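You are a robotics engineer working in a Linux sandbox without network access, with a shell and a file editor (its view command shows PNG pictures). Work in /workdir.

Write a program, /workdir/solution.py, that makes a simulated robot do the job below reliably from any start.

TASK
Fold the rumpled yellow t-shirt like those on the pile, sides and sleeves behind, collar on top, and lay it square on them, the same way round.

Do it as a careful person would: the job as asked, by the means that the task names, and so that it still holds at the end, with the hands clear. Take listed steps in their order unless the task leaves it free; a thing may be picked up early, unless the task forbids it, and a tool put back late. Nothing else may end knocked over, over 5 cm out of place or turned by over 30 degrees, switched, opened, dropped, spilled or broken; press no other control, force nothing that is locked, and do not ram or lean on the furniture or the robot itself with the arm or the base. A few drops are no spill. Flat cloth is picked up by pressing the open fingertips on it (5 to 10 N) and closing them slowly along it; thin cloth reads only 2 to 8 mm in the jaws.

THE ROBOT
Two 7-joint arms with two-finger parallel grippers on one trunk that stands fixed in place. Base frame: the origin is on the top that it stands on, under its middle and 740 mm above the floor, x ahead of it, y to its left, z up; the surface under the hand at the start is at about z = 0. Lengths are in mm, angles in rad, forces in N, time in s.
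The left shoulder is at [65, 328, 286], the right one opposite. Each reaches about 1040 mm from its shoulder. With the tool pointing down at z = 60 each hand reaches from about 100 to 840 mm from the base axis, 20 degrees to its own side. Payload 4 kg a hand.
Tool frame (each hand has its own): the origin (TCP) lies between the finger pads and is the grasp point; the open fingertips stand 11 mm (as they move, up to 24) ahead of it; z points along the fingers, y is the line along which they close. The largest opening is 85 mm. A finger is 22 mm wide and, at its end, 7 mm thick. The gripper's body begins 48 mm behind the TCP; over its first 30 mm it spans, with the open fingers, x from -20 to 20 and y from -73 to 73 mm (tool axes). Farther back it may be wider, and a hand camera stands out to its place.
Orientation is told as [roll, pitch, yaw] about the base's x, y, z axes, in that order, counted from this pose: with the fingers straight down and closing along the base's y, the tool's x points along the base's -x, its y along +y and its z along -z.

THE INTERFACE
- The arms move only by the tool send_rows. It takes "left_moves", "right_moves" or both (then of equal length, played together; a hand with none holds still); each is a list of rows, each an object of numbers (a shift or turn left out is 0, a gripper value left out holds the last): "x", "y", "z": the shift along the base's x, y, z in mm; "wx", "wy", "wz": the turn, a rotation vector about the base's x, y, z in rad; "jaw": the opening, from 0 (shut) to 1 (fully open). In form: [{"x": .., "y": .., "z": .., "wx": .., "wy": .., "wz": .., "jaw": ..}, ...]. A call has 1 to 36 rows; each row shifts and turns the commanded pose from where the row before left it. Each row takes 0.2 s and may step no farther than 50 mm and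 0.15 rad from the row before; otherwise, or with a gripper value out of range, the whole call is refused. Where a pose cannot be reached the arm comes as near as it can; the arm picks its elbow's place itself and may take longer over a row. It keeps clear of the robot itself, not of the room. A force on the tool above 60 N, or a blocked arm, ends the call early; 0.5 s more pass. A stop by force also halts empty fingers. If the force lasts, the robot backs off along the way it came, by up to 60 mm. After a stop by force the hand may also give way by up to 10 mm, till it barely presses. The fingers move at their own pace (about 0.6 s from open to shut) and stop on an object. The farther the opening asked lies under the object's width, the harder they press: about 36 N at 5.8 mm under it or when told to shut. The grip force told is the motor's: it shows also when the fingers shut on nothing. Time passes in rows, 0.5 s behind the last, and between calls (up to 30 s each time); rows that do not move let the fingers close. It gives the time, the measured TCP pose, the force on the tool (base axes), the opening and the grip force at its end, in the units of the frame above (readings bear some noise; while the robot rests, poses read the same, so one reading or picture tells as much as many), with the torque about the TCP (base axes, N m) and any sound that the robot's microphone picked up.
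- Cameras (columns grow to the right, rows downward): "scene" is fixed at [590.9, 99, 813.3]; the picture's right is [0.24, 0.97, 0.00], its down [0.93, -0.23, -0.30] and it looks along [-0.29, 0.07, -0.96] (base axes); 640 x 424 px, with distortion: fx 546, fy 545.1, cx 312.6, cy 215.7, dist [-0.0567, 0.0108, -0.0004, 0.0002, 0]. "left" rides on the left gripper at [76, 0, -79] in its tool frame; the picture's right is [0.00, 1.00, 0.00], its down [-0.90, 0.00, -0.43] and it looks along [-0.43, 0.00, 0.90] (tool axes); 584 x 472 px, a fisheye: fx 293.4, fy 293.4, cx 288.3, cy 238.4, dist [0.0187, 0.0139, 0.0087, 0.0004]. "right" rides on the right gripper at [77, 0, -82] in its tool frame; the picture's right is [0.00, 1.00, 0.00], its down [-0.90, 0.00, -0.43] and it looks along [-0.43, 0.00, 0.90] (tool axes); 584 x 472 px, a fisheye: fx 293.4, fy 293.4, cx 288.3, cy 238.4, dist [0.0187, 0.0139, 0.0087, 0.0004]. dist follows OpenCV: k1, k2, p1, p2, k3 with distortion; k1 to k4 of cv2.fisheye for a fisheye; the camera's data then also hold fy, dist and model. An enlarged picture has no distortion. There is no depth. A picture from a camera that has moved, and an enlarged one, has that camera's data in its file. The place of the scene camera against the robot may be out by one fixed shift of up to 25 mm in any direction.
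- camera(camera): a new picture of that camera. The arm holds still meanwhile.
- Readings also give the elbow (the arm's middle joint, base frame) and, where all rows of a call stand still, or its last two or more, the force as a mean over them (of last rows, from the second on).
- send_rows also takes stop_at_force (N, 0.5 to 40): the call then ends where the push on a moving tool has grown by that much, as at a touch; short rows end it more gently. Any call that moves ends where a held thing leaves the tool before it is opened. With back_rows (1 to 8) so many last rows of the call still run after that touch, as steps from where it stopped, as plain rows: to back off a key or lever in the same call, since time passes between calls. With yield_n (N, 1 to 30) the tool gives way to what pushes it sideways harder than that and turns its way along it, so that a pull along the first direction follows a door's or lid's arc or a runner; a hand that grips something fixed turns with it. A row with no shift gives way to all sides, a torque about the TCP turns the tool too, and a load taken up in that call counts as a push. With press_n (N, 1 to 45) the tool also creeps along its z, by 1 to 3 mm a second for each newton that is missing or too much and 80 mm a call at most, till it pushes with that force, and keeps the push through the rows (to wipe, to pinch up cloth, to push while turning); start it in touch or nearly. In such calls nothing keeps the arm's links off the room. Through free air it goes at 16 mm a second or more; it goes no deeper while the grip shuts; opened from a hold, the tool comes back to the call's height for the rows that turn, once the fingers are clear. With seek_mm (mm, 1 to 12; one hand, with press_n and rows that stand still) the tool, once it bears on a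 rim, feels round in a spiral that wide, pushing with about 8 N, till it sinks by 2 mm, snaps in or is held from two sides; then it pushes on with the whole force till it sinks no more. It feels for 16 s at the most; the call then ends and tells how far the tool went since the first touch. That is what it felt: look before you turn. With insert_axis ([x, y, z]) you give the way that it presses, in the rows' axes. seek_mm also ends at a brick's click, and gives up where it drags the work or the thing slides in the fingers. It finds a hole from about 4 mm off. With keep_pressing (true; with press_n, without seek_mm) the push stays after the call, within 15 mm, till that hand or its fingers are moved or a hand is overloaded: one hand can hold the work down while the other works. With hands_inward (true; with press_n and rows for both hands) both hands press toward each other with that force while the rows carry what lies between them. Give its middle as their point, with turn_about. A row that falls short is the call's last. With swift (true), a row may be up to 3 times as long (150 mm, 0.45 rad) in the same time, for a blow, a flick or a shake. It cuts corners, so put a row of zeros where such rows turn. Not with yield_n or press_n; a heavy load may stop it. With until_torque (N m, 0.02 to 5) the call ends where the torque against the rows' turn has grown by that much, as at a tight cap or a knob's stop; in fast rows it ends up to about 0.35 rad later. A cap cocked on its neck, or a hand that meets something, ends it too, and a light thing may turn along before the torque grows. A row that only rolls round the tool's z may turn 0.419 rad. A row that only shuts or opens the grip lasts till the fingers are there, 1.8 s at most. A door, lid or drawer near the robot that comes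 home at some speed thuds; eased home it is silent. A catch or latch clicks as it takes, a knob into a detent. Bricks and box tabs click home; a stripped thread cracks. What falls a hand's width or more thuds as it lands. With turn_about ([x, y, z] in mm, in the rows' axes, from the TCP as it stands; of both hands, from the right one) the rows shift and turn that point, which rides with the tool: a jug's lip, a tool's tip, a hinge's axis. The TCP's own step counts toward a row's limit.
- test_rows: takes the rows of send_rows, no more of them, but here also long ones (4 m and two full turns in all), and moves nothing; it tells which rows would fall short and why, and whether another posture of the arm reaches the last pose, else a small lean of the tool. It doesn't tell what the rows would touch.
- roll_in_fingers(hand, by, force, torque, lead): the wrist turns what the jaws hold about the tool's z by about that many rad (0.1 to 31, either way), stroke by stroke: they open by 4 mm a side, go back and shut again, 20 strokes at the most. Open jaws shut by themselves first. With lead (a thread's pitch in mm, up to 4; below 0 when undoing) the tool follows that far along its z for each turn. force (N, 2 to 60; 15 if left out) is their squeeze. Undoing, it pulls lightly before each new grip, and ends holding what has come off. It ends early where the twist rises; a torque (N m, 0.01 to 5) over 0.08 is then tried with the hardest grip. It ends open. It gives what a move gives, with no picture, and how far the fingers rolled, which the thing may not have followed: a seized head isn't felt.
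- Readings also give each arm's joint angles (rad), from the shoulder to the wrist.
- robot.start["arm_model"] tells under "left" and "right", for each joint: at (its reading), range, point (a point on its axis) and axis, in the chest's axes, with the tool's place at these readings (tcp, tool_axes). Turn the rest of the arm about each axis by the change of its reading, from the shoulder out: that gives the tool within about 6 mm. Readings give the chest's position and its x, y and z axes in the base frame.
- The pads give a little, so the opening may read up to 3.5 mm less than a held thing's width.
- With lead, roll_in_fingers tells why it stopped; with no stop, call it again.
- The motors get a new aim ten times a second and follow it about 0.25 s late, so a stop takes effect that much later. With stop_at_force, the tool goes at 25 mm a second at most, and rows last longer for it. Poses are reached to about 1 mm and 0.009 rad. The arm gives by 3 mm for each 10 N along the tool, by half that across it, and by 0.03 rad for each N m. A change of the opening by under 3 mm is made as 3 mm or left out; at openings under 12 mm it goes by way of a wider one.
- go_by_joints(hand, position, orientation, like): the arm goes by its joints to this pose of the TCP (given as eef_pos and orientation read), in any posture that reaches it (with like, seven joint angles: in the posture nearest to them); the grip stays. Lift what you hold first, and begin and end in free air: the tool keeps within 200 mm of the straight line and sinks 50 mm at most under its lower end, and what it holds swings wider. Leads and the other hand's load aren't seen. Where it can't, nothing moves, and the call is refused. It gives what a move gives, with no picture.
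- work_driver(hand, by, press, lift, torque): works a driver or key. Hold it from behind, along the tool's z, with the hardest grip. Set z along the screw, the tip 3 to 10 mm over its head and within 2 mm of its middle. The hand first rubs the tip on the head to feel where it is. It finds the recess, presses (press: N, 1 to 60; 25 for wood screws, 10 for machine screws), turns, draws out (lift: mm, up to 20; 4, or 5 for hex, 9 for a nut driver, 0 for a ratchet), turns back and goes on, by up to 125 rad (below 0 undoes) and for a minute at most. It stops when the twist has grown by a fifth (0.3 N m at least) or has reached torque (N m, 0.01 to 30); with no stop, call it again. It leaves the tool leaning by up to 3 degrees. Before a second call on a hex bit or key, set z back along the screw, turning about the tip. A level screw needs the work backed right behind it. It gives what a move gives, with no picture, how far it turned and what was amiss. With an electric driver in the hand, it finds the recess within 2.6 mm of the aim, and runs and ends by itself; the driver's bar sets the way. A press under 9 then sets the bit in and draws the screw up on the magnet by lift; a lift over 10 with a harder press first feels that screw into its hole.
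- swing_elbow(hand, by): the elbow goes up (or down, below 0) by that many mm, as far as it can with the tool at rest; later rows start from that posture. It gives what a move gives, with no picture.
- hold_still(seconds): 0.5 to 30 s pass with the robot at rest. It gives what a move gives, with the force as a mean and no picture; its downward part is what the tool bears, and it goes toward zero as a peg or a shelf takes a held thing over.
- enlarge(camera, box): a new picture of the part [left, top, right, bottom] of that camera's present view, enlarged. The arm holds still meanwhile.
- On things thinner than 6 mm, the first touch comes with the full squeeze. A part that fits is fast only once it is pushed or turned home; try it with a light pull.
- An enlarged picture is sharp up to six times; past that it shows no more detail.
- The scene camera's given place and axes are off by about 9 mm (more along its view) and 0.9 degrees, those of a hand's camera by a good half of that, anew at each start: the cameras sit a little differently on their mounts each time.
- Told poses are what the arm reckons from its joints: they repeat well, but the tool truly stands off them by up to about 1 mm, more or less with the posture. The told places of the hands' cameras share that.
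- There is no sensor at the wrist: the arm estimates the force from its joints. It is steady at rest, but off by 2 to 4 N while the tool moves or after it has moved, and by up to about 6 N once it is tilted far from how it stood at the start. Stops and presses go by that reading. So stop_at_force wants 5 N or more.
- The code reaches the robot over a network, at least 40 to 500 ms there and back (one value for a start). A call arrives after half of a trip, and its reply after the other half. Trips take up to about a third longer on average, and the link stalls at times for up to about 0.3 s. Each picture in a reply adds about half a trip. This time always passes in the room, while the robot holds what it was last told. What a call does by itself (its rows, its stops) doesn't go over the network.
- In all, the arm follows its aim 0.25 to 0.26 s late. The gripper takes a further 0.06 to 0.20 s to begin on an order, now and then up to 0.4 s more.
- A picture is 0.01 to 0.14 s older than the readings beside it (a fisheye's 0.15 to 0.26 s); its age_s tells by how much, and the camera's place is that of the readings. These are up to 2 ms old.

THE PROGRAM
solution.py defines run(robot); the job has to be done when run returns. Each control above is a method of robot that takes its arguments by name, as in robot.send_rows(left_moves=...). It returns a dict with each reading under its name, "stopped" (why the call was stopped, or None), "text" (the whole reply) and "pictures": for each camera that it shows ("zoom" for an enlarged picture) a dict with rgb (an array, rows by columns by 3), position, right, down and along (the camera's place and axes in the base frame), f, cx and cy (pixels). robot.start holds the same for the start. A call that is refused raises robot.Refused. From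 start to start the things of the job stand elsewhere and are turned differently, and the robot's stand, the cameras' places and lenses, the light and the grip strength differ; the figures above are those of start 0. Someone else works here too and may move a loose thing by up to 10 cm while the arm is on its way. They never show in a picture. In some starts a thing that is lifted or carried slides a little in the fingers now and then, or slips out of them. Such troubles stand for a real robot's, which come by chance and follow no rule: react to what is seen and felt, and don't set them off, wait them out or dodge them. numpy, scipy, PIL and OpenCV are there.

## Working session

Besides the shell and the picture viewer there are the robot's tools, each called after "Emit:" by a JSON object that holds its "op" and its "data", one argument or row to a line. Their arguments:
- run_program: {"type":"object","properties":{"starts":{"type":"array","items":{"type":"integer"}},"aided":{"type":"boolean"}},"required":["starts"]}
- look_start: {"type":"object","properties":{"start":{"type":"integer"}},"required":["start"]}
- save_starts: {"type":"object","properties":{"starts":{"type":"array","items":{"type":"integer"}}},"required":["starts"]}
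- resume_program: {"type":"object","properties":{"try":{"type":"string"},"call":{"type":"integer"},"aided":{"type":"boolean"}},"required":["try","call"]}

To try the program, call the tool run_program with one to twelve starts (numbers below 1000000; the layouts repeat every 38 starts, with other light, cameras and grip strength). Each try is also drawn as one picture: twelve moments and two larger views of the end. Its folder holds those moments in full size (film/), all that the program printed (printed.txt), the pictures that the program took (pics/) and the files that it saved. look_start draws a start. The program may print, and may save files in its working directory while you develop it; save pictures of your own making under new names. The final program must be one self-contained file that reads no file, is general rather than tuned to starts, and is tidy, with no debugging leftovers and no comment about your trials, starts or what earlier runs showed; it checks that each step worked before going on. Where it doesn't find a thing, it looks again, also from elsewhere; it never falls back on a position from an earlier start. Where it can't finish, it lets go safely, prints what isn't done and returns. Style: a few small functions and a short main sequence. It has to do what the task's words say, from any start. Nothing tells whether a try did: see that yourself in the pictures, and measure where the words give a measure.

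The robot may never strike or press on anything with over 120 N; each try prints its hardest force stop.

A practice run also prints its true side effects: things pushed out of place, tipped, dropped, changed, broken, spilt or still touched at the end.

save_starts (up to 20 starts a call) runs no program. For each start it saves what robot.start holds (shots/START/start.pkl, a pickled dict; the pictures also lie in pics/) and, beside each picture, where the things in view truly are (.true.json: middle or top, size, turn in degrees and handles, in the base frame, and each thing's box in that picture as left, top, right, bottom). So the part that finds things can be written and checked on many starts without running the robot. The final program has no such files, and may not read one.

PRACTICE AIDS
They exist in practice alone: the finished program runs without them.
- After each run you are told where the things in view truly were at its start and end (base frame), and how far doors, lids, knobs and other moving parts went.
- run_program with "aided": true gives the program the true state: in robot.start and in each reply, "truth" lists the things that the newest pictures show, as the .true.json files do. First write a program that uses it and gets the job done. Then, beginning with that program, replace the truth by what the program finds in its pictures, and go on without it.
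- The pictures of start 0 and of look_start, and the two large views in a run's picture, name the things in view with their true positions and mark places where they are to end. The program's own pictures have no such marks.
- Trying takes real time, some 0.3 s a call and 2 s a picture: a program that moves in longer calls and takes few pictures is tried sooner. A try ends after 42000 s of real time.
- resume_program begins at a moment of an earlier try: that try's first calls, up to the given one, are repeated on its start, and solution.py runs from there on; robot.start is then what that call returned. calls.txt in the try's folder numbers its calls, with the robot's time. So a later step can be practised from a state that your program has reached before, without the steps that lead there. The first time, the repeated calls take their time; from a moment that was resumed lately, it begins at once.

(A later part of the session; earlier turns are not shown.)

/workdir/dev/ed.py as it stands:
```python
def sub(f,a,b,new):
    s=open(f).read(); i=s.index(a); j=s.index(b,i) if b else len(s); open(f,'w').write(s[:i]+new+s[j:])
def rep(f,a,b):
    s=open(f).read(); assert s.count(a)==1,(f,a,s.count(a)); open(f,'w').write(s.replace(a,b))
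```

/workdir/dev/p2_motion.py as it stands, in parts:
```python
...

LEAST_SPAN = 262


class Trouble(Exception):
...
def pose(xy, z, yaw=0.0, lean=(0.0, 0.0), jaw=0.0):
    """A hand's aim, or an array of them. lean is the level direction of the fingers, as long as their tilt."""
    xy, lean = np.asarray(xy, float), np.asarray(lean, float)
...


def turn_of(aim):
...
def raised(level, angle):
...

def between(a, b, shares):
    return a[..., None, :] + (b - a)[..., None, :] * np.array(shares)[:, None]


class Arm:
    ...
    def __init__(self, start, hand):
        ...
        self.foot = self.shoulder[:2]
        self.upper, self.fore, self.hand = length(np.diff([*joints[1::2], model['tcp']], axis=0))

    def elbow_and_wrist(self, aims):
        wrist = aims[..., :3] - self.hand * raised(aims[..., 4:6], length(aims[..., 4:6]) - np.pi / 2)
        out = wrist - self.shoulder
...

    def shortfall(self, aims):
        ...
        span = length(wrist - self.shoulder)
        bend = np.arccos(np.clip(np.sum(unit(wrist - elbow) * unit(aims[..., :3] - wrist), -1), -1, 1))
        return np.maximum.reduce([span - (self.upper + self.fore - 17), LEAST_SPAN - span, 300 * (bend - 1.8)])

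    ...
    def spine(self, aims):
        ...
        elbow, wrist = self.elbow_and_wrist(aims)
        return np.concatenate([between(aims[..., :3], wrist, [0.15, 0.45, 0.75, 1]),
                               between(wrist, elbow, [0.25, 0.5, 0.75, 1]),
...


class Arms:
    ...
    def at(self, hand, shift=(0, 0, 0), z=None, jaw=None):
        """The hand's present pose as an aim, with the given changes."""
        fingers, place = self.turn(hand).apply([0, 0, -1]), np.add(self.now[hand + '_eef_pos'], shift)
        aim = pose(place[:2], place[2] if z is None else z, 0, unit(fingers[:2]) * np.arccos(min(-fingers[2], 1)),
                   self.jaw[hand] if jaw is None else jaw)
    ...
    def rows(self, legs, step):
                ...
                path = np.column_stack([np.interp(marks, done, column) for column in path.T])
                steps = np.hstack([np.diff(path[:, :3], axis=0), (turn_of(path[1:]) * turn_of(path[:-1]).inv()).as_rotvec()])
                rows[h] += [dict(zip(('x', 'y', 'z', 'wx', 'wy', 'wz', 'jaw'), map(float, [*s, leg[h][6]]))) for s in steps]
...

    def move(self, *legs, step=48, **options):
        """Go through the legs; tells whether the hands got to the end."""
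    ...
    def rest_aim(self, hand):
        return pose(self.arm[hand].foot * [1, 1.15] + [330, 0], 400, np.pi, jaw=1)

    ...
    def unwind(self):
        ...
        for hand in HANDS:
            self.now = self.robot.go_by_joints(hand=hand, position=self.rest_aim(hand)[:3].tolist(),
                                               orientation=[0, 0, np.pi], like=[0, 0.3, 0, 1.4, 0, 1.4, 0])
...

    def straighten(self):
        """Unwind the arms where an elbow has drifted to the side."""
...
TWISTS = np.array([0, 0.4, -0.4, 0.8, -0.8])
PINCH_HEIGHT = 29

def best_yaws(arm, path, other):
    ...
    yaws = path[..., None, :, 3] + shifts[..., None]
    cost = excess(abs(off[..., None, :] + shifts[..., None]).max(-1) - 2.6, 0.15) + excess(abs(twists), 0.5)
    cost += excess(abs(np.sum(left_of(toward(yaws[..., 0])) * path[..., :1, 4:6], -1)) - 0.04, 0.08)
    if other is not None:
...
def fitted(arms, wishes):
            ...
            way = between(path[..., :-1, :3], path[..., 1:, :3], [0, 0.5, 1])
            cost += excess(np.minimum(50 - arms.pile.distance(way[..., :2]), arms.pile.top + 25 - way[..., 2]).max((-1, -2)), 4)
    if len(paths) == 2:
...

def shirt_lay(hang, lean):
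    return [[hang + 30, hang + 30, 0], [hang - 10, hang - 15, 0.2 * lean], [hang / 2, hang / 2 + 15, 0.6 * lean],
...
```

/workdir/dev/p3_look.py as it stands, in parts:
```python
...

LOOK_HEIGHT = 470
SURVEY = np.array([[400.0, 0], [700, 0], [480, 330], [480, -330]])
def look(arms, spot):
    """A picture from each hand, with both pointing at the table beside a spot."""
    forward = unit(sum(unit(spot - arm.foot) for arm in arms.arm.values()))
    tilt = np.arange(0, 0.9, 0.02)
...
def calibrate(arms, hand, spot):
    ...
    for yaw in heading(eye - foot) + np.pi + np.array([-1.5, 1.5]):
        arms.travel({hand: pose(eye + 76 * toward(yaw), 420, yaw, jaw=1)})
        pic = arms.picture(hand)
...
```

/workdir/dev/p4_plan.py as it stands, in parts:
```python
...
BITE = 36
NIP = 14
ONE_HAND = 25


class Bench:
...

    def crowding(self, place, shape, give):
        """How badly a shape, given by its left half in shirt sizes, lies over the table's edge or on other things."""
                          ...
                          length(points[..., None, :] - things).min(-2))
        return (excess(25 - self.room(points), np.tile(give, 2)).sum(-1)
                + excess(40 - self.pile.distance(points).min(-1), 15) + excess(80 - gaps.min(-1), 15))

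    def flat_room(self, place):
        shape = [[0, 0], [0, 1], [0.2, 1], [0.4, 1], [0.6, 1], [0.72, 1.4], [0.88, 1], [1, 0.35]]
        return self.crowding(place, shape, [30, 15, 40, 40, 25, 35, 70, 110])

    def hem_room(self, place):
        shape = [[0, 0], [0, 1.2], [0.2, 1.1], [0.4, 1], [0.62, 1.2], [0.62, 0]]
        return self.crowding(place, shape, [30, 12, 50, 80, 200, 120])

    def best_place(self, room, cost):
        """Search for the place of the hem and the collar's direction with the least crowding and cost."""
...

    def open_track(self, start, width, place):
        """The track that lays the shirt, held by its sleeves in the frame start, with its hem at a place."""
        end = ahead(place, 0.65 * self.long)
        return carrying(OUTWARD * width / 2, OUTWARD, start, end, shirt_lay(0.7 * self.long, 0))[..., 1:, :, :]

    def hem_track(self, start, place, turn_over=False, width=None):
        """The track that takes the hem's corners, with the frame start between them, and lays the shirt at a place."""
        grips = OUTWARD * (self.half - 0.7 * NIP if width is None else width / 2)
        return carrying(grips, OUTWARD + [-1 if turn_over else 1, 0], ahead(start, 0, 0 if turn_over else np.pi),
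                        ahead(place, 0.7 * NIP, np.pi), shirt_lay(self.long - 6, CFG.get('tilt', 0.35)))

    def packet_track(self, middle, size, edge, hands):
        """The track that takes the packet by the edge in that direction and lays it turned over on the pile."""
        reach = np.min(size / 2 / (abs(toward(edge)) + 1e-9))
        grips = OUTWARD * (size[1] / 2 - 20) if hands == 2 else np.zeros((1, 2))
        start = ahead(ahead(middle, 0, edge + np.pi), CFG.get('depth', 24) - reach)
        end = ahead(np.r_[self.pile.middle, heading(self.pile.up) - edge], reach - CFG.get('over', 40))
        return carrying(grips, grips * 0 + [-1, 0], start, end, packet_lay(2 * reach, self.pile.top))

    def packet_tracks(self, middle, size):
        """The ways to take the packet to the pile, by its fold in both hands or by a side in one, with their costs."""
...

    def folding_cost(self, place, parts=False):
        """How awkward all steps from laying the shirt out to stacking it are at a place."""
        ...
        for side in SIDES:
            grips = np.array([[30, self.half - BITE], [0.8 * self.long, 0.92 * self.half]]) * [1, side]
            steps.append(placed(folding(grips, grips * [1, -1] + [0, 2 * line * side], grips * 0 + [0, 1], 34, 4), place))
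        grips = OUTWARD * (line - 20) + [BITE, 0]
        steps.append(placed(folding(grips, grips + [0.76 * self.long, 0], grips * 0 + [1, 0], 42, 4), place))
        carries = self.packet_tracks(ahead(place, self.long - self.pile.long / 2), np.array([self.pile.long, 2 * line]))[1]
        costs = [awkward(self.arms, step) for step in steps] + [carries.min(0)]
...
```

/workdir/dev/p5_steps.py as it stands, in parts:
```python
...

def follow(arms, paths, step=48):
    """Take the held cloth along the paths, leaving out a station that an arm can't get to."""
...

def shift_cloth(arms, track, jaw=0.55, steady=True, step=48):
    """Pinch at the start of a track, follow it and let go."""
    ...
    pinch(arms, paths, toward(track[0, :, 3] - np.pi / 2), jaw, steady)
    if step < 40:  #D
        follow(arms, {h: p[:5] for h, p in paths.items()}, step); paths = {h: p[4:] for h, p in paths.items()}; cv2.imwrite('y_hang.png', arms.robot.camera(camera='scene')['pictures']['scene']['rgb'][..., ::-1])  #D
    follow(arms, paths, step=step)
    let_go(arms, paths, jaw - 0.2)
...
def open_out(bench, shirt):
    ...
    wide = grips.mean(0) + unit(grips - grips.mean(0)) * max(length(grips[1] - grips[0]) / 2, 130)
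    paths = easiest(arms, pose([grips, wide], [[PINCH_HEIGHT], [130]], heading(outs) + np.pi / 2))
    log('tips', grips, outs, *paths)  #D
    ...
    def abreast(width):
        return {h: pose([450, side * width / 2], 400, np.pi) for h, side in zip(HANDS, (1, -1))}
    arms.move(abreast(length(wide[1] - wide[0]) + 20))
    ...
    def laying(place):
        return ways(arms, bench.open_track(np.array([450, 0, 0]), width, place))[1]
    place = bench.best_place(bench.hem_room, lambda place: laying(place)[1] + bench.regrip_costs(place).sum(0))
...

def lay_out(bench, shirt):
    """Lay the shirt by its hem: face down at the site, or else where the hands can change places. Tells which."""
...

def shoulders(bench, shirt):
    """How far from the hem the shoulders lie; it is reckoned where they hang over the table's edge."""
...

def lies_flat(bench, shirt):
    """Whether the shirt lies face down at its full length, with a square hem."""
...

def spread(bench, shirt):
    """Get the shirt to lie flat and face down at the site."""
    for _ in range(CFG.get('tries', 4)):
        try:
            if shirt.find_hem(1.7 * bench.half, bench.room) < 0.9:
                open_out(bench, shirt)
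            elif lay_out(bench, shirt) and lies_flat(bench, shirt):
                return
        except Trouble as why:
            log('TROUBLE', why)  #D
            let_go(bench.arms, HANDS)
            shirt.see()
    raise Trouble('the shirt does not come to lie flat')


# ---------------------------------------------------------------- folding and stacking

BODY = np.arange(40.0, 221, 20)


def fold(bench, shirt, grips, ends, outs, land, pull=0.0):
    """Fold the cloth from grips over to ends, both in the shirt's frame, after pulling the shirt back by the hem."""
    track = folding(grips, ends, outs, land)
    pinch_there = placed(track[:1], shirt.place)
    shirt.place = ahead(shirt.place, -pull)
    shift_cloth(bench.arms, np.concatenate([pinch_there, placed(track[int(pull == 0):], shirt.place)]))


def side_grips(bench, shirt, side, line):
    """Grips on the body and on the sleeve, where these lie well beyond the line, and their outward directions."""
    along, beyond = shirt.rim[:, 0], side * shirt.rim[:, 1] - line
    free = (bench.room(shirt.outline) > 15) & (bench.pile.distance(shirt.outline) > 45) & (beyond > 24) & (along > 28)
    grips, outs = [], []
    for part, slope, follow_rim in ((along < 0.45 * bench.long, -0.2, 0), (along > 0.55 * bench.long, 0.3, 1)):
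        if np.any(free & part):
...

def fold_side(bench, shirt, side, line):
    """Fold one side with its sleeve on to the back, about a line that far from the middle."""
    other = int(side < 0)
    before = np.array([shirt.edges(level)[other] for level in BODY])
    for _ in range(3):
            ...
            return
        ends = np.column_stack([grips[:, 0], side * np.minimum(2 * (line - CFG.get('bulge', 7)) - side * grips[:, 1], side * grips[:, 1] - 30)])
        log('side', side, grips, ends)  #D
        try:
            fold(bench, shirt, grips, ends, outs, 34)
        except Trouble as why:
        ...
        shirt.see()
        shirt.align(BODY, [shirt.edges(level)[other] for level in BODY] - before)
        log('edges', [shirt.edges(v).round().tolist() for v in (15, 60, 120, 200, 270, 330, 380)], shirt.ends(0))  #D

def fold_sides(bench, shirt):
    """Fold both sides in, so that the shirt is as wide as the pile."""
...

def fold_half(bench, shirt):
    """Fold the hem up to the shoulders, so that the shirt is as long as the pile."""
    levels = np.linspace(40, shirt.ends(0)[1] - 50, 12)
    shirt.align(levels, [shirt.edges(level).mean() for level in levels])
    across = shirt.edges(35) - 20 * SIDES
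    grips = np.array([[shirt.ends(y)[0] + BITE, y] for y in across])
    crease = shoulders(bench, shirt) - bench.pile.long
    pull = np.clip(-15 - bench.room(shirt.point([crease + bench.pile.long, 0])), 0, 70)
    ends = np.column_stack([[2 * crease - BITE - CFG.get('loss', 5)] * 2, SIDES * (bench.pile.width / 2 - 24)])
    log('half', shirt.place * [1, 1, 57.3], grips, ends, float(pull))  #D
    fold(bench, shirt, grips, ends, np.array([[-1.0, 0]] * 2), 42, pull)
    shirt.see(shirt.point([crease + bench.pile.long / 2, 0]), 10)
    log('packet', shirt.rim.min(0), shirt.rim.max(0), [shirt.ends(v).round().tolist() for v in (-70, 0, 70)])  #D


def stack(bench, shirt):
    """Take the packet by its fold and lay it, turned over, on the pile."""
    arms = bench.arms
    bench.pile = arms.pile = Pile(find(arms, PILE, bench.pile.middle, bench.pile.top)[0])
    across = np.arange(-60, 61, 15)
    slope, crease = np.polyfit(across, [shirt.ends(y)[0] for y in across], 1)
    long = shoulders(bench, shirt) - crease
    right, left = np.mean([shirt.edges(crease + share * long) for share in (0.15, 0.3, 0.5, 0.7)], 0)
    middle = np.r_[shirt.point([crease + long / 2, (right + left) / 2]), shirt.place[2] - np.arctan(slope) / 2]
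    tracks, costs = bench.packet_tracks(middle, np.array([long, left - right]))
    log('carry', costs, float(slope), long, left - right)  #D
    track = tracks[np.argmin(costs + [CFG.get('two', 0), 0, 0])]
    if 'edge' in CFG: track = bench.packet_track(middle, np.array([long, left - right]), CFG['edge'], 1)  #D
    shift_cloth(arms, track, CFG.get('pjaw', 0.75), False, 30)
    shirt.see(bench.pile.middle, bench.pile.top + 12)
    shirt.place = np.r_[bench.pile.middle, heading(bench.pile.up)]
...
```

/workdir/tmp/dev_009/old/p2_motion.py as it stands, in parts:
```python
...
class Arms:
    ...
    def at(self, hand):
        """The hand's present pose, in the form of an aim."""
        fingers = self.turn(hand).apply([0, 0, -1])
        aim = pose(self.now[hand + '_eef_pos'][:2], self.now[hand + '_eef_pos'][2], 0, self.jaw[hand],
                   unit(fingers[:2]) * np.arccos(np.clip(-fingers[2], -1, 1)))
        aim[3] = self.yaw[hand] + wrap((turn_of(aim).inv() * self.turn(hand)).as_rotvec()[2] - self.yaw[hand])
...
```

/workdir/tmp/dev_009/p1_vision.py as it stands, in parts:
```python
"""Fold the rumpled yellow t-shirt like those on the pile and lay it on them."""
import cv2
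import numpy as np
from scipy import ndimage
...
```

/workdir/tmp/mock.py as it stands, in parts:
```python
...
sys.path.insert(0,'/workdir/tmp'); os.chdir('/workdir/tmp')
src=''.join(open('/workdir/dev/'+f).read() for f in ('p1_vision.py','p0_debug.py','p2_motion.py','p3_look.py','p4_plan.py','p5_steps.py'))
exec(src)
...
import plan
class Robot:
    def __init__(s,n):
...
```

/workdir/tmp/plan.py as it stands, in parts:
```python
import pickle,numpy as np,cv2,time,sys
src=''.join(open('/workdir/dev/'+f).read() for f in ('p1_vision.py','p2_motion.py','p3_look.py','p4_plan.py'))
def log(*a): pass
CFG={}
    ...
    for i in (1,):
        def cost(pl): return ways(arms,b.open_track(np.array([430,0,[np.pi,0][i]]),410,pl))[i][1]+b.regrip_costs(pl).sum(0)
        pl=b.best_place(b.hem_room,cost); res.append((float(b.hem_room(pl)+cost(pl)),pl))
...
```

View /workdir/tmp/v.png

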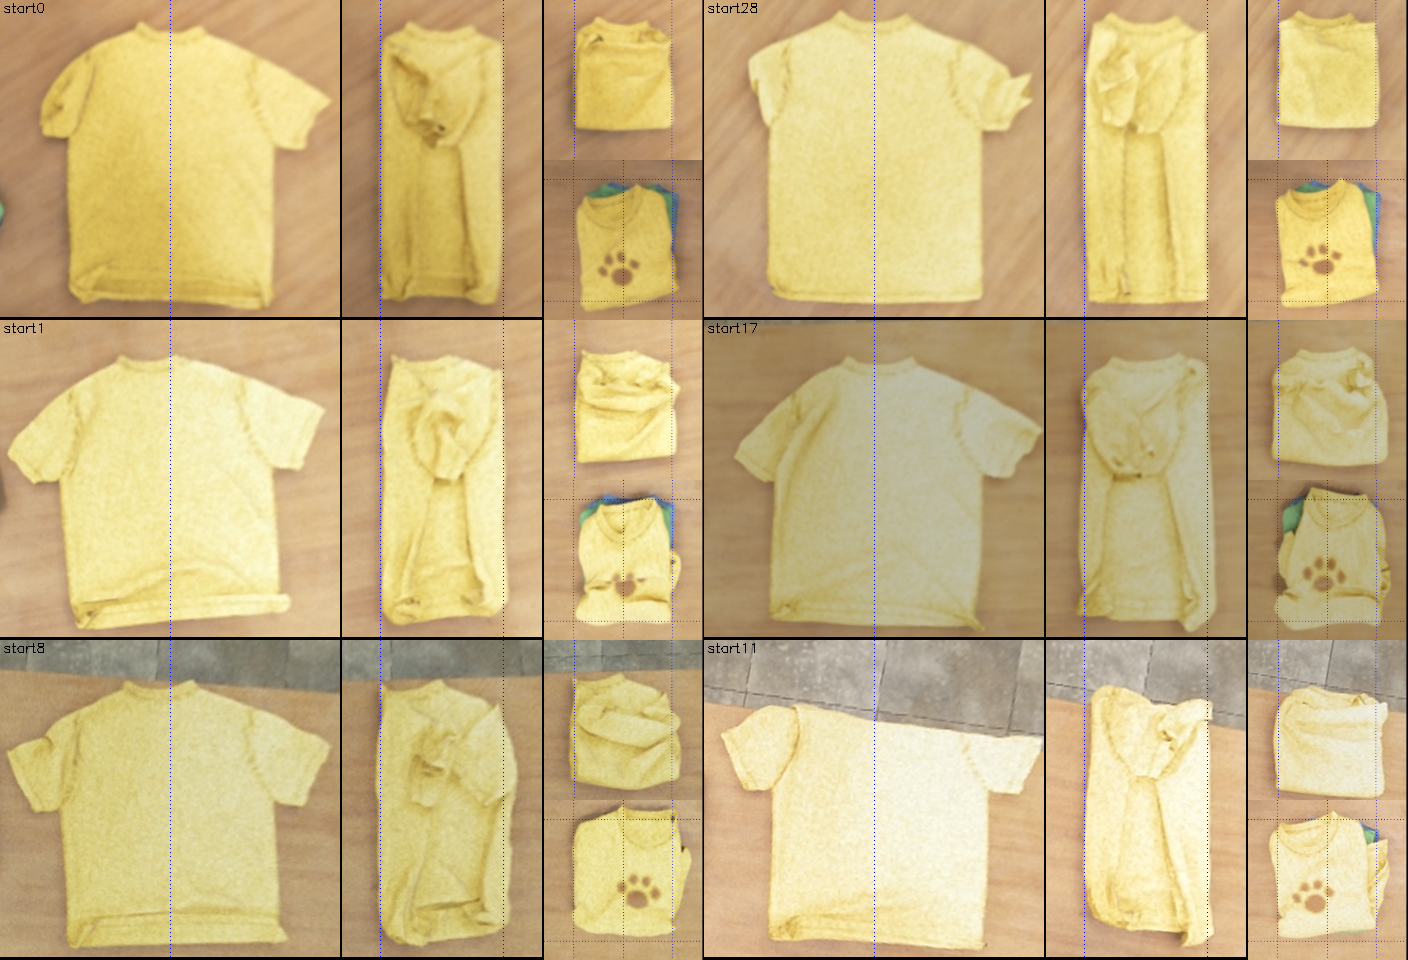

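```bash
cd /workdir/dev; grep -E "^hem" ../runs/011_start13/log.txt | cut -c1-60; python3 - <<'E'
from ed import *
f='p2_motion.py'
rep(f,"LEAST_SPAN = 262\n","TIP = 24\nLEAST_SPAN = 262\n")
rep(f,'''"""A hand's aim, or an array of them. lean is the level direction of the fingers, as long as their tilt."""''','''"""An aim for a hand's fingertips, or an array of them. lean is the fingers' level direction, as long as their tilt."""''')
rep(f,'''def between(a, b, shares):''','''def pointing(aim):
    return raised(aim[..., 4:6], length(aim[..., 4:6]) - np.pi / 2)


def between(a, b, shares):''')
rep(f,"self.upper, self.fore, self.hand = length(np.diff([*joints[1::2], model['tcp']], axis=0))","self.upper, self.fore, self.hand = length(np.diff([*joints[1::2], model['tcp']], axis=0)) + [0, 0, TIP]")
rep(f,"self.hand * raised(aims[..., 4:6], length(aims[..., 4:6]) - np.pi / 2)","self.hand * pointing(aims)")
rep(f,"unit(wrist - elbow) * unit(aims[..., :3] - wrist)","unit(wrist - elbow) * pointing(aims)")
rep(f,"""        fingers, place = self.turn(hand).apply([0, 0, -1]), np.add(self.now[hand + '_eef_pos'], shift)
""","""        fingers = self.turn(hand).apply([0, 0, -1])
        place = self.now[hand + '_eef_pos'] + TIP * fingers + shift
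""")
rep(f,"steps = np.hstack([np.diff(path[:, :3], axis=0), (turn_of(path[1:]) * turn_of(path[:-1]).inv()).as_rotvec()])","""steps = np.hstack([np.diff(path[:, :3] - TIP * pointing(path), axis=0),
                                   (turn_of(path[1:]) * turn_of(path[:-1]).inv()).as_rotvec()])""")
rep(f,"def move(self, *legs, step=48, **options):","def move(self, *legs, step=46, **options):")
rep(f,"[330, 0], 400, np.pi, jaw=1)","[330, 0], 376, np.pi, jaw=1)")
sub(f,"            self.now = self.robot.go_by_joints","    def straighten","""            with suppress(self.robot.Refused):
                self.now = self.robot.go_by_joints(hand=hand, position=(self.rest_aim(hand)[:3] + [0, 0, TIP]).tolist(),
                                                   orientation=[0, 0, np.pi], like=[0, 0.3, 0, 1.4, 0, 1.4, 0])
            self.yaw[hand] = np.pi

""")
rep('p1_vision.py',"import cv2\n","from contextlib import suppress\n\nimport cv2\n")
rep(f,"PINCH_HEIGHT = 29","PINCH_HEIGHT = 5")
rep(f,"""    cost = excess(abs(off[..., None, :] + shifts[..., None]).max(-1) - 2.6, 0.15) + excess(abs(twists), 0.5)
""","""    roll = abs(off[..., None, :] + shifts[..., None]).max(-1)
    cost = excess(roll - 2.6, 0.15) + excess(roll - 1.2, 1.5) + excess(abs(twists), 0.5)
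""")
rep(f,"arms.pile.top + 25 - way[..., 2]","arms.pile.top + 3 - way[..., 2]")
rep(f,"between(aims[..., :3], wrist, [0.15, 0.45, 0.75, 1])","between(aims[..., :3], wrist, [0.2, 0.5, 0.75, 1])")
sub(f,"def shirt_lay",None,'''def shirt_lay(hang, run, lean):
    """The stations that lay down cloth of a hanging length while the hands go on by run."""
    return [[run + 30, hang + 6, 0], [run - 10, hang - 39, 0.2 * lean], [run / 2, hang - run / 2 - 9, 0.6 * lean],
            [30, hang - run + 21, lean], [0, 8, lean]]


def packet_lay(hang, floor):
    lean, bow, drag = CFG.get('lean', 0.6), CFG.get('bow', 35), CFG.get('drag', 2)
    return [[hang + drag + 22, floor + hang + 30, lean], [hang + drag, floor + hang - 2, lean],
            [0.6 * hang, floor + 0.6 * hang + bow, lean], [28, floor + 20 + bow, lean], [0, floor + 16, lean]]
''')
f='p3_look.py'
rep(f,"LOOK_HEIGHT = 470","LOOK_HEIGHT = 450")
rep(f,"pose(eye + 76 * toward(yaw), 420, yaw, jaw=1)","pose(eye + 76 * toward(yaw), 396, yaw, jaw=1)")
rep(f,"""    forward = unit(sum(""","""    spot = np.maximum(spot * max(1, 400 / length(spot)), [250, -330])
    forward = unit(sum(""")
f='p4_plan.py'
rep(f,"NIP = 14\n","NIP = 14\nTAB = 55\n")
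sub(f,'    def flat_room','    def best_place','''    def flat_room(self, place):
        shape = [[0, 0], [0, 1], [0.2, 1], [0.4, 1], [0.6, 1], [0.72, 1.4], [0.88, 1], [1, 0.35]]
        return self.crowding(place, shape, [30, 15, 40, 40, 25, 50, 70, 110], [8, 8, 12, 15, 15, 25, 15, 15])

    def hem_room(self, place):
        shape = [[0, 0], [0, 1.2], [0.2, 1.1], [0.35, 1], [0.5, 1.2], [0.5, 0]]
        return self.crowding(place, shape, [30, 12, 40, 50, 70, 40], [15] * 6)

''')
rep(f,"def crowding(self, place, shape, give):","def crowding(self, place, shape, edge_give, pile_give):")
rep(f,"""        return (excess(25 - self.room(points), np.tile(give, 2)).sum(-1)
                + excess(40 - self.pile.distance(points).min(-1), 15) + excess(80 - gaps.min(-1), 15))""","""        return (excess(25 - self.room(points), np.tile(edge_give, 2)).sum(-1)
                + excess(60 - self.pile.distance(points), np.tile(pile_give, 2)).max(-1) + excess(80 - gaps.min(-1), 15))""")
sub(f,'    def open_track','    def packet_tracks','''    def open_track(self, start, width, place):
        """The track that lays the shirt, held by its sleeves in the frame start, with its hem at a place."""
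        run = CFG.get('run', 0.5) * self.long
        return carrying(OUTWARD * width / 2, OUTWARD, start, ahead(place, run), shirt_lay(0.7 * self.long, run, 0))[..., 1:, :, :]

    def hem_track(self, start, place, turn_over=False, width=None):
        """The track that takes the hem's corners, with the frame start between them, and lays the shirt at a place."""
        grips = OUTWARD * (self.half - 0.7 * NIP if width is None else width / 2)
        return carrying(grips, OUTWARD + [-1 if turn_over else 1, 0], ahead(start, 0, 0 if turn_over else np.pi),
                        ahead(place, NIP, np.pi), shirt_lay(self.long - 6, self.long - 6, CFG.get('tilt', 0.2) + 0.5 * turn_over))

    def packet_track(self, start, size, hands):
        """The track that takes the packet by its fold, with the frame start on it, and lays it turned over on the pile."""
        grips = OUTWARD * (size[1] / 2 - 20) if hands == 2 else np.zeros((1, 2))
        tab = CFG.get('tab', TAB)
        end = ahead(np.r_[self.pile.middle, heading(-self.pile.up)], size[0] / 2 - tab)
        return carrying(grips, grips * 0 + [-1, 0], ahead(start, CFG.get('depth', 24)), end, packet_lay(size[0] - tab, self.pile.top))

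''')
sub(f,'    def packet_tracks','    def folding_cost','''    def packet_tracks(self, start, size):
        """The tracks that take the packet to the pile in both hands and in one, and their costs."""
        two, one = (self.packet_track(start, size, hands) for hands in (2, 1))
        return (two, one), np.array([awkward(self.arms, two), awkward(self.arms, one) + ONE_HAND])

''')
rep(f,"ONE_HAND = 25","ONE_HAND = 60")
rep(f,"ahead(place, self.long - self.pile.long / 2), np.array","ahead(place, self.long - self.pile.long), np.array")
rep(f,"grips * 0 + [0, 1], 34, 4)","grips * 0 + [0, 1], 10, 4)")
rep(f,"grips * 0 + [1, 0], 42, 4)","grips * 0 + [1, 0], 18, 4)")
rep(f,"[0.8 * self.long, 0.92 * self.half]","[0.66 * self.long, 1.05 * self.half]")
f='p5_steps.py'
rep(f,"def follow(arms, paths, step=48):","def follow(arms, paths, step=46):")
rep(f,"steady=True, step=48):","steady=True, step=46):")
rep(f,"[[PINCH_HEIGHT], [130]]","[[PINCH_HEIGHT], [106]]")
rep(f,"side * width / 2], 400, np.pi)","side * width / 2], 376, np.pi)")
rep(f,"bench.open_track(np.array([450, 0, 0]), width, place))[1]","bench.open_track(np.array([450, 0, np.pi]), width, place))[0]")
sub(f,"def lay_out","def shoulders",'''def lay_out(bench, shirt, turn_over):
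    """Lay the shirt by its hem: at the site, or else where the hands can change places. Tells which."""
    arms, rim = bench.arms, shirt.rim
    tips = rim[[np.argmax(np.where(rim[:, 0] < 100, side * rim[:, 1] - rim[:, 0], -np.inf)) for side in SIDES]]
    grips = shirt.point(tips - NIP * unit(OUTWARD - [1, 0]))
    start, width = frame_between(grips), length(grips[1] - grips[0]) + CFG.get('taut', 4)

    def cost(place):
        return awkward(arms, bench.hem_track(start, place, turn_over, width))
    place = bench.site
    direct = not turn_over and cost(place) < awkward(arms, bench.hem_track(place, place)) + 15
    if not direct:
        place = bench.best_place(lambda p: bench.hem_room(p) + bench.flat_room(p), lambda p: cost(p) + bench.regrip_costs(p).sum(0))
    shift_cloth(arms, bench.hem_track(start, place, turn_over, width), steady=False)
    shirt.see(ahead(place, 0.45 * bench.long)[:2])
    return direct


''')
sub(f,"def lies_flat","# ---------------------------------------------------------------- folding",'''def spread(bench, shirt):
    """Get the shirt to lie flat and face down at the site."""
    by_hem = at_site = False
    for _ in range(CFG.get('tries', 6)):
        fill = shirt.find_hem(1.7 * bench.half, bench.room)
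        face_up = by_hem and shirt.shows_print()
        if at_site and fill > 0.93 and not face_up and shoulders(bench, shirt) > 0.92 * bench.long:
            return
        by_hem = at_site = False
        try:
            if fill < 0.88:
                open_out(bench, shirt)
            else:
                at_site, by_hem = lay_out(bench, shirt, face_up), True
        except Trouble as why:
            log('TROUBLE', why)  #D
            let_go(bench.arms, HANDS)
            shirt.see()
    raise Trouble('the shirt does not come to lie flat')


''')
sub(f,"def fold(bench","def side_grips",'''def fold(bench, shirt, grips, ends, outs, land, pull=0.0):
    """Fold the cloth from grips over to ends, both in the shirt's frame. A higher arch first pulls the shirt back."""
    track = folding(grips, ends, outs, land)
    if pull:
        track[0, :, 0] += pull
        track[2, :, 2] = length(ends - grips) / 2
        track, shirt.place = np.delete(track, 1, 0), ahead(shirt.place, -pull)
    shift_cloth(bench.arms, placed(track, shirt.place))


''')
rep(f,"(beyond > 24)","(beyond > 22)")
rep(f,"bench.pile.distance(shirt.outline) > 45","bench.pile.distance(shirt.outline) > 38")
rep(f,"def fold_side(bench, shirt, side, line):","def fold_side(bench, shirt, side, line, levels=BODY):")
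rep(f,"before = np.array([shirt.edges(level)[other] for level in BODY])","before = np.array([shirt.edges(level)[other] for level in levels])")
rep(f,"shirt.align(BODY, [shirt.edges(level)[other] for level in BODY] - before)","shirt.align(levels, [shirt.edges(level)[other] for level in levels] - before)")
rep(f,"CFG.get('bulge', 7)","CFG.get('bulge', 3)")
rep(f,"fold(bench, shirt, grips, ends, outs, 34)","fold(bench, shirt, grips, ends, outs, 10 if levels is BODY else 22)")
sub(f,"def fold_sides","def fold_half",'''def centre(bench, shirt):
    """Set the frame's x on the flat shirt's middle line, through the body and, where it shows, the neck."""
    middles = [shirt.edges(level).mean() for level in BODY]
    top = shirt.rim[:, 0].max()
    if shoulders(bench, shirt) == top:
        shirt.align([*BODY, *[top - 25] * 5], [*middles, *[shirt.edges(top - 25).mean()] * 5])
    else:
        shirt.align(BODY, middles)


def fold_sides(bench, shirt):
    """Fold both sides in, so that the shirt is as wide as the pile."""
    line = bench.pile.width / 2
    centre(bench, shirt)
    log('flat', shirt.place * [1, 1, 57.3], shirt.edges(120), shirt.ends(0), shirt.rim[:, 0].max())  #D
    fold_side(bench, shirt, -1, line)
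    folded = np.median([shirt.edges(level)[0] for level in BODY])
    fold_side(bench, shirt, 1, line + np.clip(folded + line, -15, 15) / 2)


''')
sub(f,"def fold_half","    shirt.see(bench.pile.middle",'''def fold_half(bench, shirt):
    """Fold the hem up to the shoulders, so that the shirt is as long as the pile."""
    levels = np.linspace(40, min(shirt.ends(0)[1] - 50, 340), 12)
    shirt.align(levels, np.clip([shirt.edges(level) for level in levels], -110, 110).mean(1))
    across = SIDES * (bench.pile.width / 2 - 22)
    grips = np.array([[shirt.ends(y)[0] + BITE, y] for y in across])
    top = shoulders(bench, shirt)
    crease = top - bench.pile.long
    pull = next((p for p in range(0, 200, 10) if bench.room(shirt.point([[top - 15 - p, y] for y in across])).min() > 0), 200)
    ends = np.column_stack([[2 * crease - BITE - CFG.get('loss', 14)] * 2, across])
    log('half', shirt.place * [1, 1, 57.3], grips, ends, float(pull))  #D
    fold(bench, shirt, grips, ends, np.array([[-1.0, 0]] * 2), 18, pull)
    shirt.see(shirt.point([crease + bench.pile.long / 2, 0]), 10)
    shirt.place = ahead(shirt.place, shirt.ends(0)[0])
    log('packet', shirt.rim.min(0), shirt.rim.max(0), [shirt.ends(v).round().tolist() for v in (-70, 0, 70)])  #D


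def stack(bench, shirt):
    """Take the packet by its fold and lay it, turned over, on the pile."""
    arms = bench.arms
    bench.pile = arms.pile = Pile(find(arms, PILE, bench.pile.middle, bench.pile.top)[0])
    across = np.arange(-60, 61, 15)
    slope, crease = np.polyfit(across, [shirt.ends(y)[0] for y in across], 1)
    long = shirt.rim[:, 0].max() - crease
    right, left = np.median([shirt.edges(crease + share * long) for share in (0.15, 0.3, 0.45, 0.6, 0.75)], 0)
    start = np.r_[shirt.point([crease, (right + left) / 2]), shirt.place[2] - np.arctan(slope) / 2]
    tracks, costs = bench.packet_tracks(start, [long, left - right])
    log('carry', costs, float(slope), long, left - right)  #D
    shift_cloth(arms, tracks[np.argmin(costs)], CFG.get('pjaw', 0.75), False, 30)
''')
rep(f,"        fold_half(bench, shirt)\n","        fold_half(bench, shirt)\n        for side in SIDES:\n            fold_side(bench, shirt, side, bench.pile.width / 2, BODY / 2)\n")
rep(f,"(along > 0.55 * bench.long, 0.3, 1)","(along > 0.5 * bench.long, 0.3, 1)")
sub(f,"    if step < 40:  #D","    follow(arms, paths, step=step)","")
E
cd ../tmp; sed -i 's/b.open_track(np.array(\[430,0,\[np.pi,0\]\[i\]\]),410,pl))\[i\]/b.open_track(np.array([430,0,np.pi]),410,pl))[0]/' plan.py; sed -i "s/^def log(\*a): pass/np.set_printoptions(suppress=True,linewidth=200)\ndef log(*a): pass/" plan.py; sed -i 's/^class Robot:/class Robot:\n    class Refused(Exception): pass/' mock.py; python3 plan.py | cut -c1-170;  python3 mock.py 1 2>&1 | grep -E -A9 "CRASH|rows|Trace|Error|TROU" | cut -c1-250
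```

```text
hem 0 [0.0, 0.0, 0.0] [0.0, 0.0] 633.87
hem 0.97 [332.57, -34.07, 85.51] [-155.88, 157.18] 287.81
hem 0.92 [617.23, 90.73, -153.01] [-148.34, 150.98] 401.12
hem 0.92 [617.23, 90.73, -153.01] [-148.34, 150.98] 401.12
hem 0.91 [611.91, 98.52, -151.51] [-158.85, 156.96] 410.82
hem 0.91 [611.91, 98.52, -151.51] [-158.85, 156.96] 410.82
hem 0.86 [613.13, 97.64, -151.51] [-159.87, 156.12] 418.32
13 (870, -200, 1) site [ 621.   79. -151.] room 0.0 [ 1.1  0.2  0.2  3.7 11.8 11.8 60.7] | open [320. 134. -83.] 4.0 0.0 [0.9 0.7] t 2.5
24 (960, -190, 1) site [ 636.   46. -150.] room 0.0 [ 1.1  0.2  0.2  3.7 30.5 30.5 61.9] | open [319. 137. -82.] 4.0 0.0 [0.9 0.7] t 2.7
18 (470, 280, 46) site [210. 121. -40.] room 16.6 [13.7  0.   0.   4.2  6.1  6.1 60. ] | open [321.  87. -89.] 12.5 6.2 [1.1 0.6] t 1.8
2 (540, 280, 46) site [245. 142. -43.] room 6.5 [ 6.1  0.   0.   4.2  4.8  4.8 60.1] | open [316. 101. -86.] 6.8 1.4 [0.9 0.7] t 1.9
5 (540, 350, 46) site [238. 181. -37.] room 9.0 [ 6.5  0.   0.   3.5  5.7  5.7 60.1] | open [305. 152. -80.] 5.3 1.1 [0.8 1. ] t 2.0
20 (540, 200, 46) site [208.  22. -34.] room 7.2 [ 4.3  0.   0.   3.7  4.   4.  60. ] | open [334.  41. -96.] 12.3 1.7 [2.5 0.4] t 1.9
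37 (610, 350, 46) site [163.  19.  19.] room 2.6 [ 2.6  0.1  0.6  2.1  4.2  4.2 60.6] | open [309. 144. -81.] 4.3 0.2 [0.9 0.8] t 2.2
14 (680, 280, 46) site [187. -17.  18.] room 0.1 [ 1.7  0.1  0.1  1.9  3.9  3.9 61. ] | open [324. 135. -83.] 4.0 0.0 [1.  0.7] t 2.1
21 (680, 420, 46) site [179.  21.  25.] room 1.4 [ 2.4  0.   0.5  2.5  6.   6.  61. ] | open [312. 146. -81.] 4.3 0.2 [0.9 0.9] t 2.3
27 (680, 200, 46) site [197.  14. -21.] room 0.1 [ 1.6  0.1  0.1  2.   3.4  3.4 61. ] | open [ 317. -138.   82.] 3.9 0.0 [0.9 0.7] t 2.0
22 (750, 420, 46) site [190.  -1.  24.] room 0.5 [ 1.7  0.1  0.2  2.2  7.9  7.9 61.6] | open [321. 137. -83.] 3.9 0.0 [1.  0.7] t 2.5
3 (800, 200, 46) site [212.  13. -20.] room 0.0 [ 1.6  0.1  0.1  1.9  6.4  6.4 62.7] | open [320. 134. -83.] 4.0 0.0 [0.9 0.7] t 2.4
12 (820, 280, 46) site [215.  11. -19.] room 0.0 [ 1.5  0.1  0.2  1.9  7.8  7.8 62.7] | open [320. 134. -83.] 4.0 0.0 [0.9 0.7] t 2.6
10 (830, 280, 46) site [218.  10. -18.] room 0.0 [ 1.6  0.2  0.2  1.8  8.1  8.1 62.9] | open [320. 134. -83.] 4.0 0.0 [0.9 0.7] t 2.6
11 (290, 380, 91) site [147.  -3. -11.] room 2.6 [ 3.2  0.4  0.2  2.1  2.   2.  60.1] | open [ 294. -143.   79.] 5.2 0.6 [0.7 0.8] t 1.8
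32 (340, 430, 91) site [175.  14. -17.] room 1.2 [ 1.8  0.2  0.1  2.   2.4  2.4 60.2] | open [ 318. -139.   82.] 4.0 0.0 [0.9 0.7] t 1.9
8 (390, 380, 91) site [190.  18. -19.] room 0.2 [ 1.7  0.1  0.1  1.9  2.   2.  60.1] | open [318. 138. -82.] 3.9 0.0 [0.9 0.7] t 2.0
29 (440, 330, 91) site [215.  12. -19.] room 0.0 [ 1.5  0.1  0.2  1.9  1.8  1.8 60.1] | open [320. 136. -83.] 3.9 0.0 [0.9 0.7] t 1.9
9 (490, 380, 91) site [221.  12. -18.] room 0.0 [ 1.6  0.2  0.2  1.8  2.8  2.8 60.1] | open [318. 137. -82.] 3.9 0.0 [0.9 0.7] t 2.0
1 (540, 330, 91) site [209.  11. -20.] room 0.0 [ 1.6  0.1  0.1  1.9  2.8  2.8 60.1] | open [317. 138. -82.] 3.9 0.0 [0.9 0.7] t 2.1
4 (590, 380, 91) site [213.  12. -20.] room 0.0 [ 1.6  0.1  0.1  1.9  4.6  4.6 60.3] | open [ 320. -136.   83.] 4.0 0.0 [1.  0.7] t 2.2
34 (590, 480, 91) site [214.  12. -19.] room 0.0 [ 1.5  0.1  0.2  1.9  7.1  7.1 60.5] | open [320. 134. -83.] 4.0 0.0 [0.9 0.7] t 2.4
28 (260, 430, 136) site [217. -13.  19.] room 0.0 [ 1.5  0.2  0.1  1.9  6.5  6.5 60.1] | open [320. 134. -83.] 4.0 0.0 [0.9 0.7] t 2.1
0 (290, 400, 136) site [215. -12.  19.] room 0.0 [ 1.5  0.2  0.1  1.9  4.8  4.8 60. ] | open [ 320. -136.   83.] 4.0 0.0 [1.  0.7] t 2.1
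rows 1466
```

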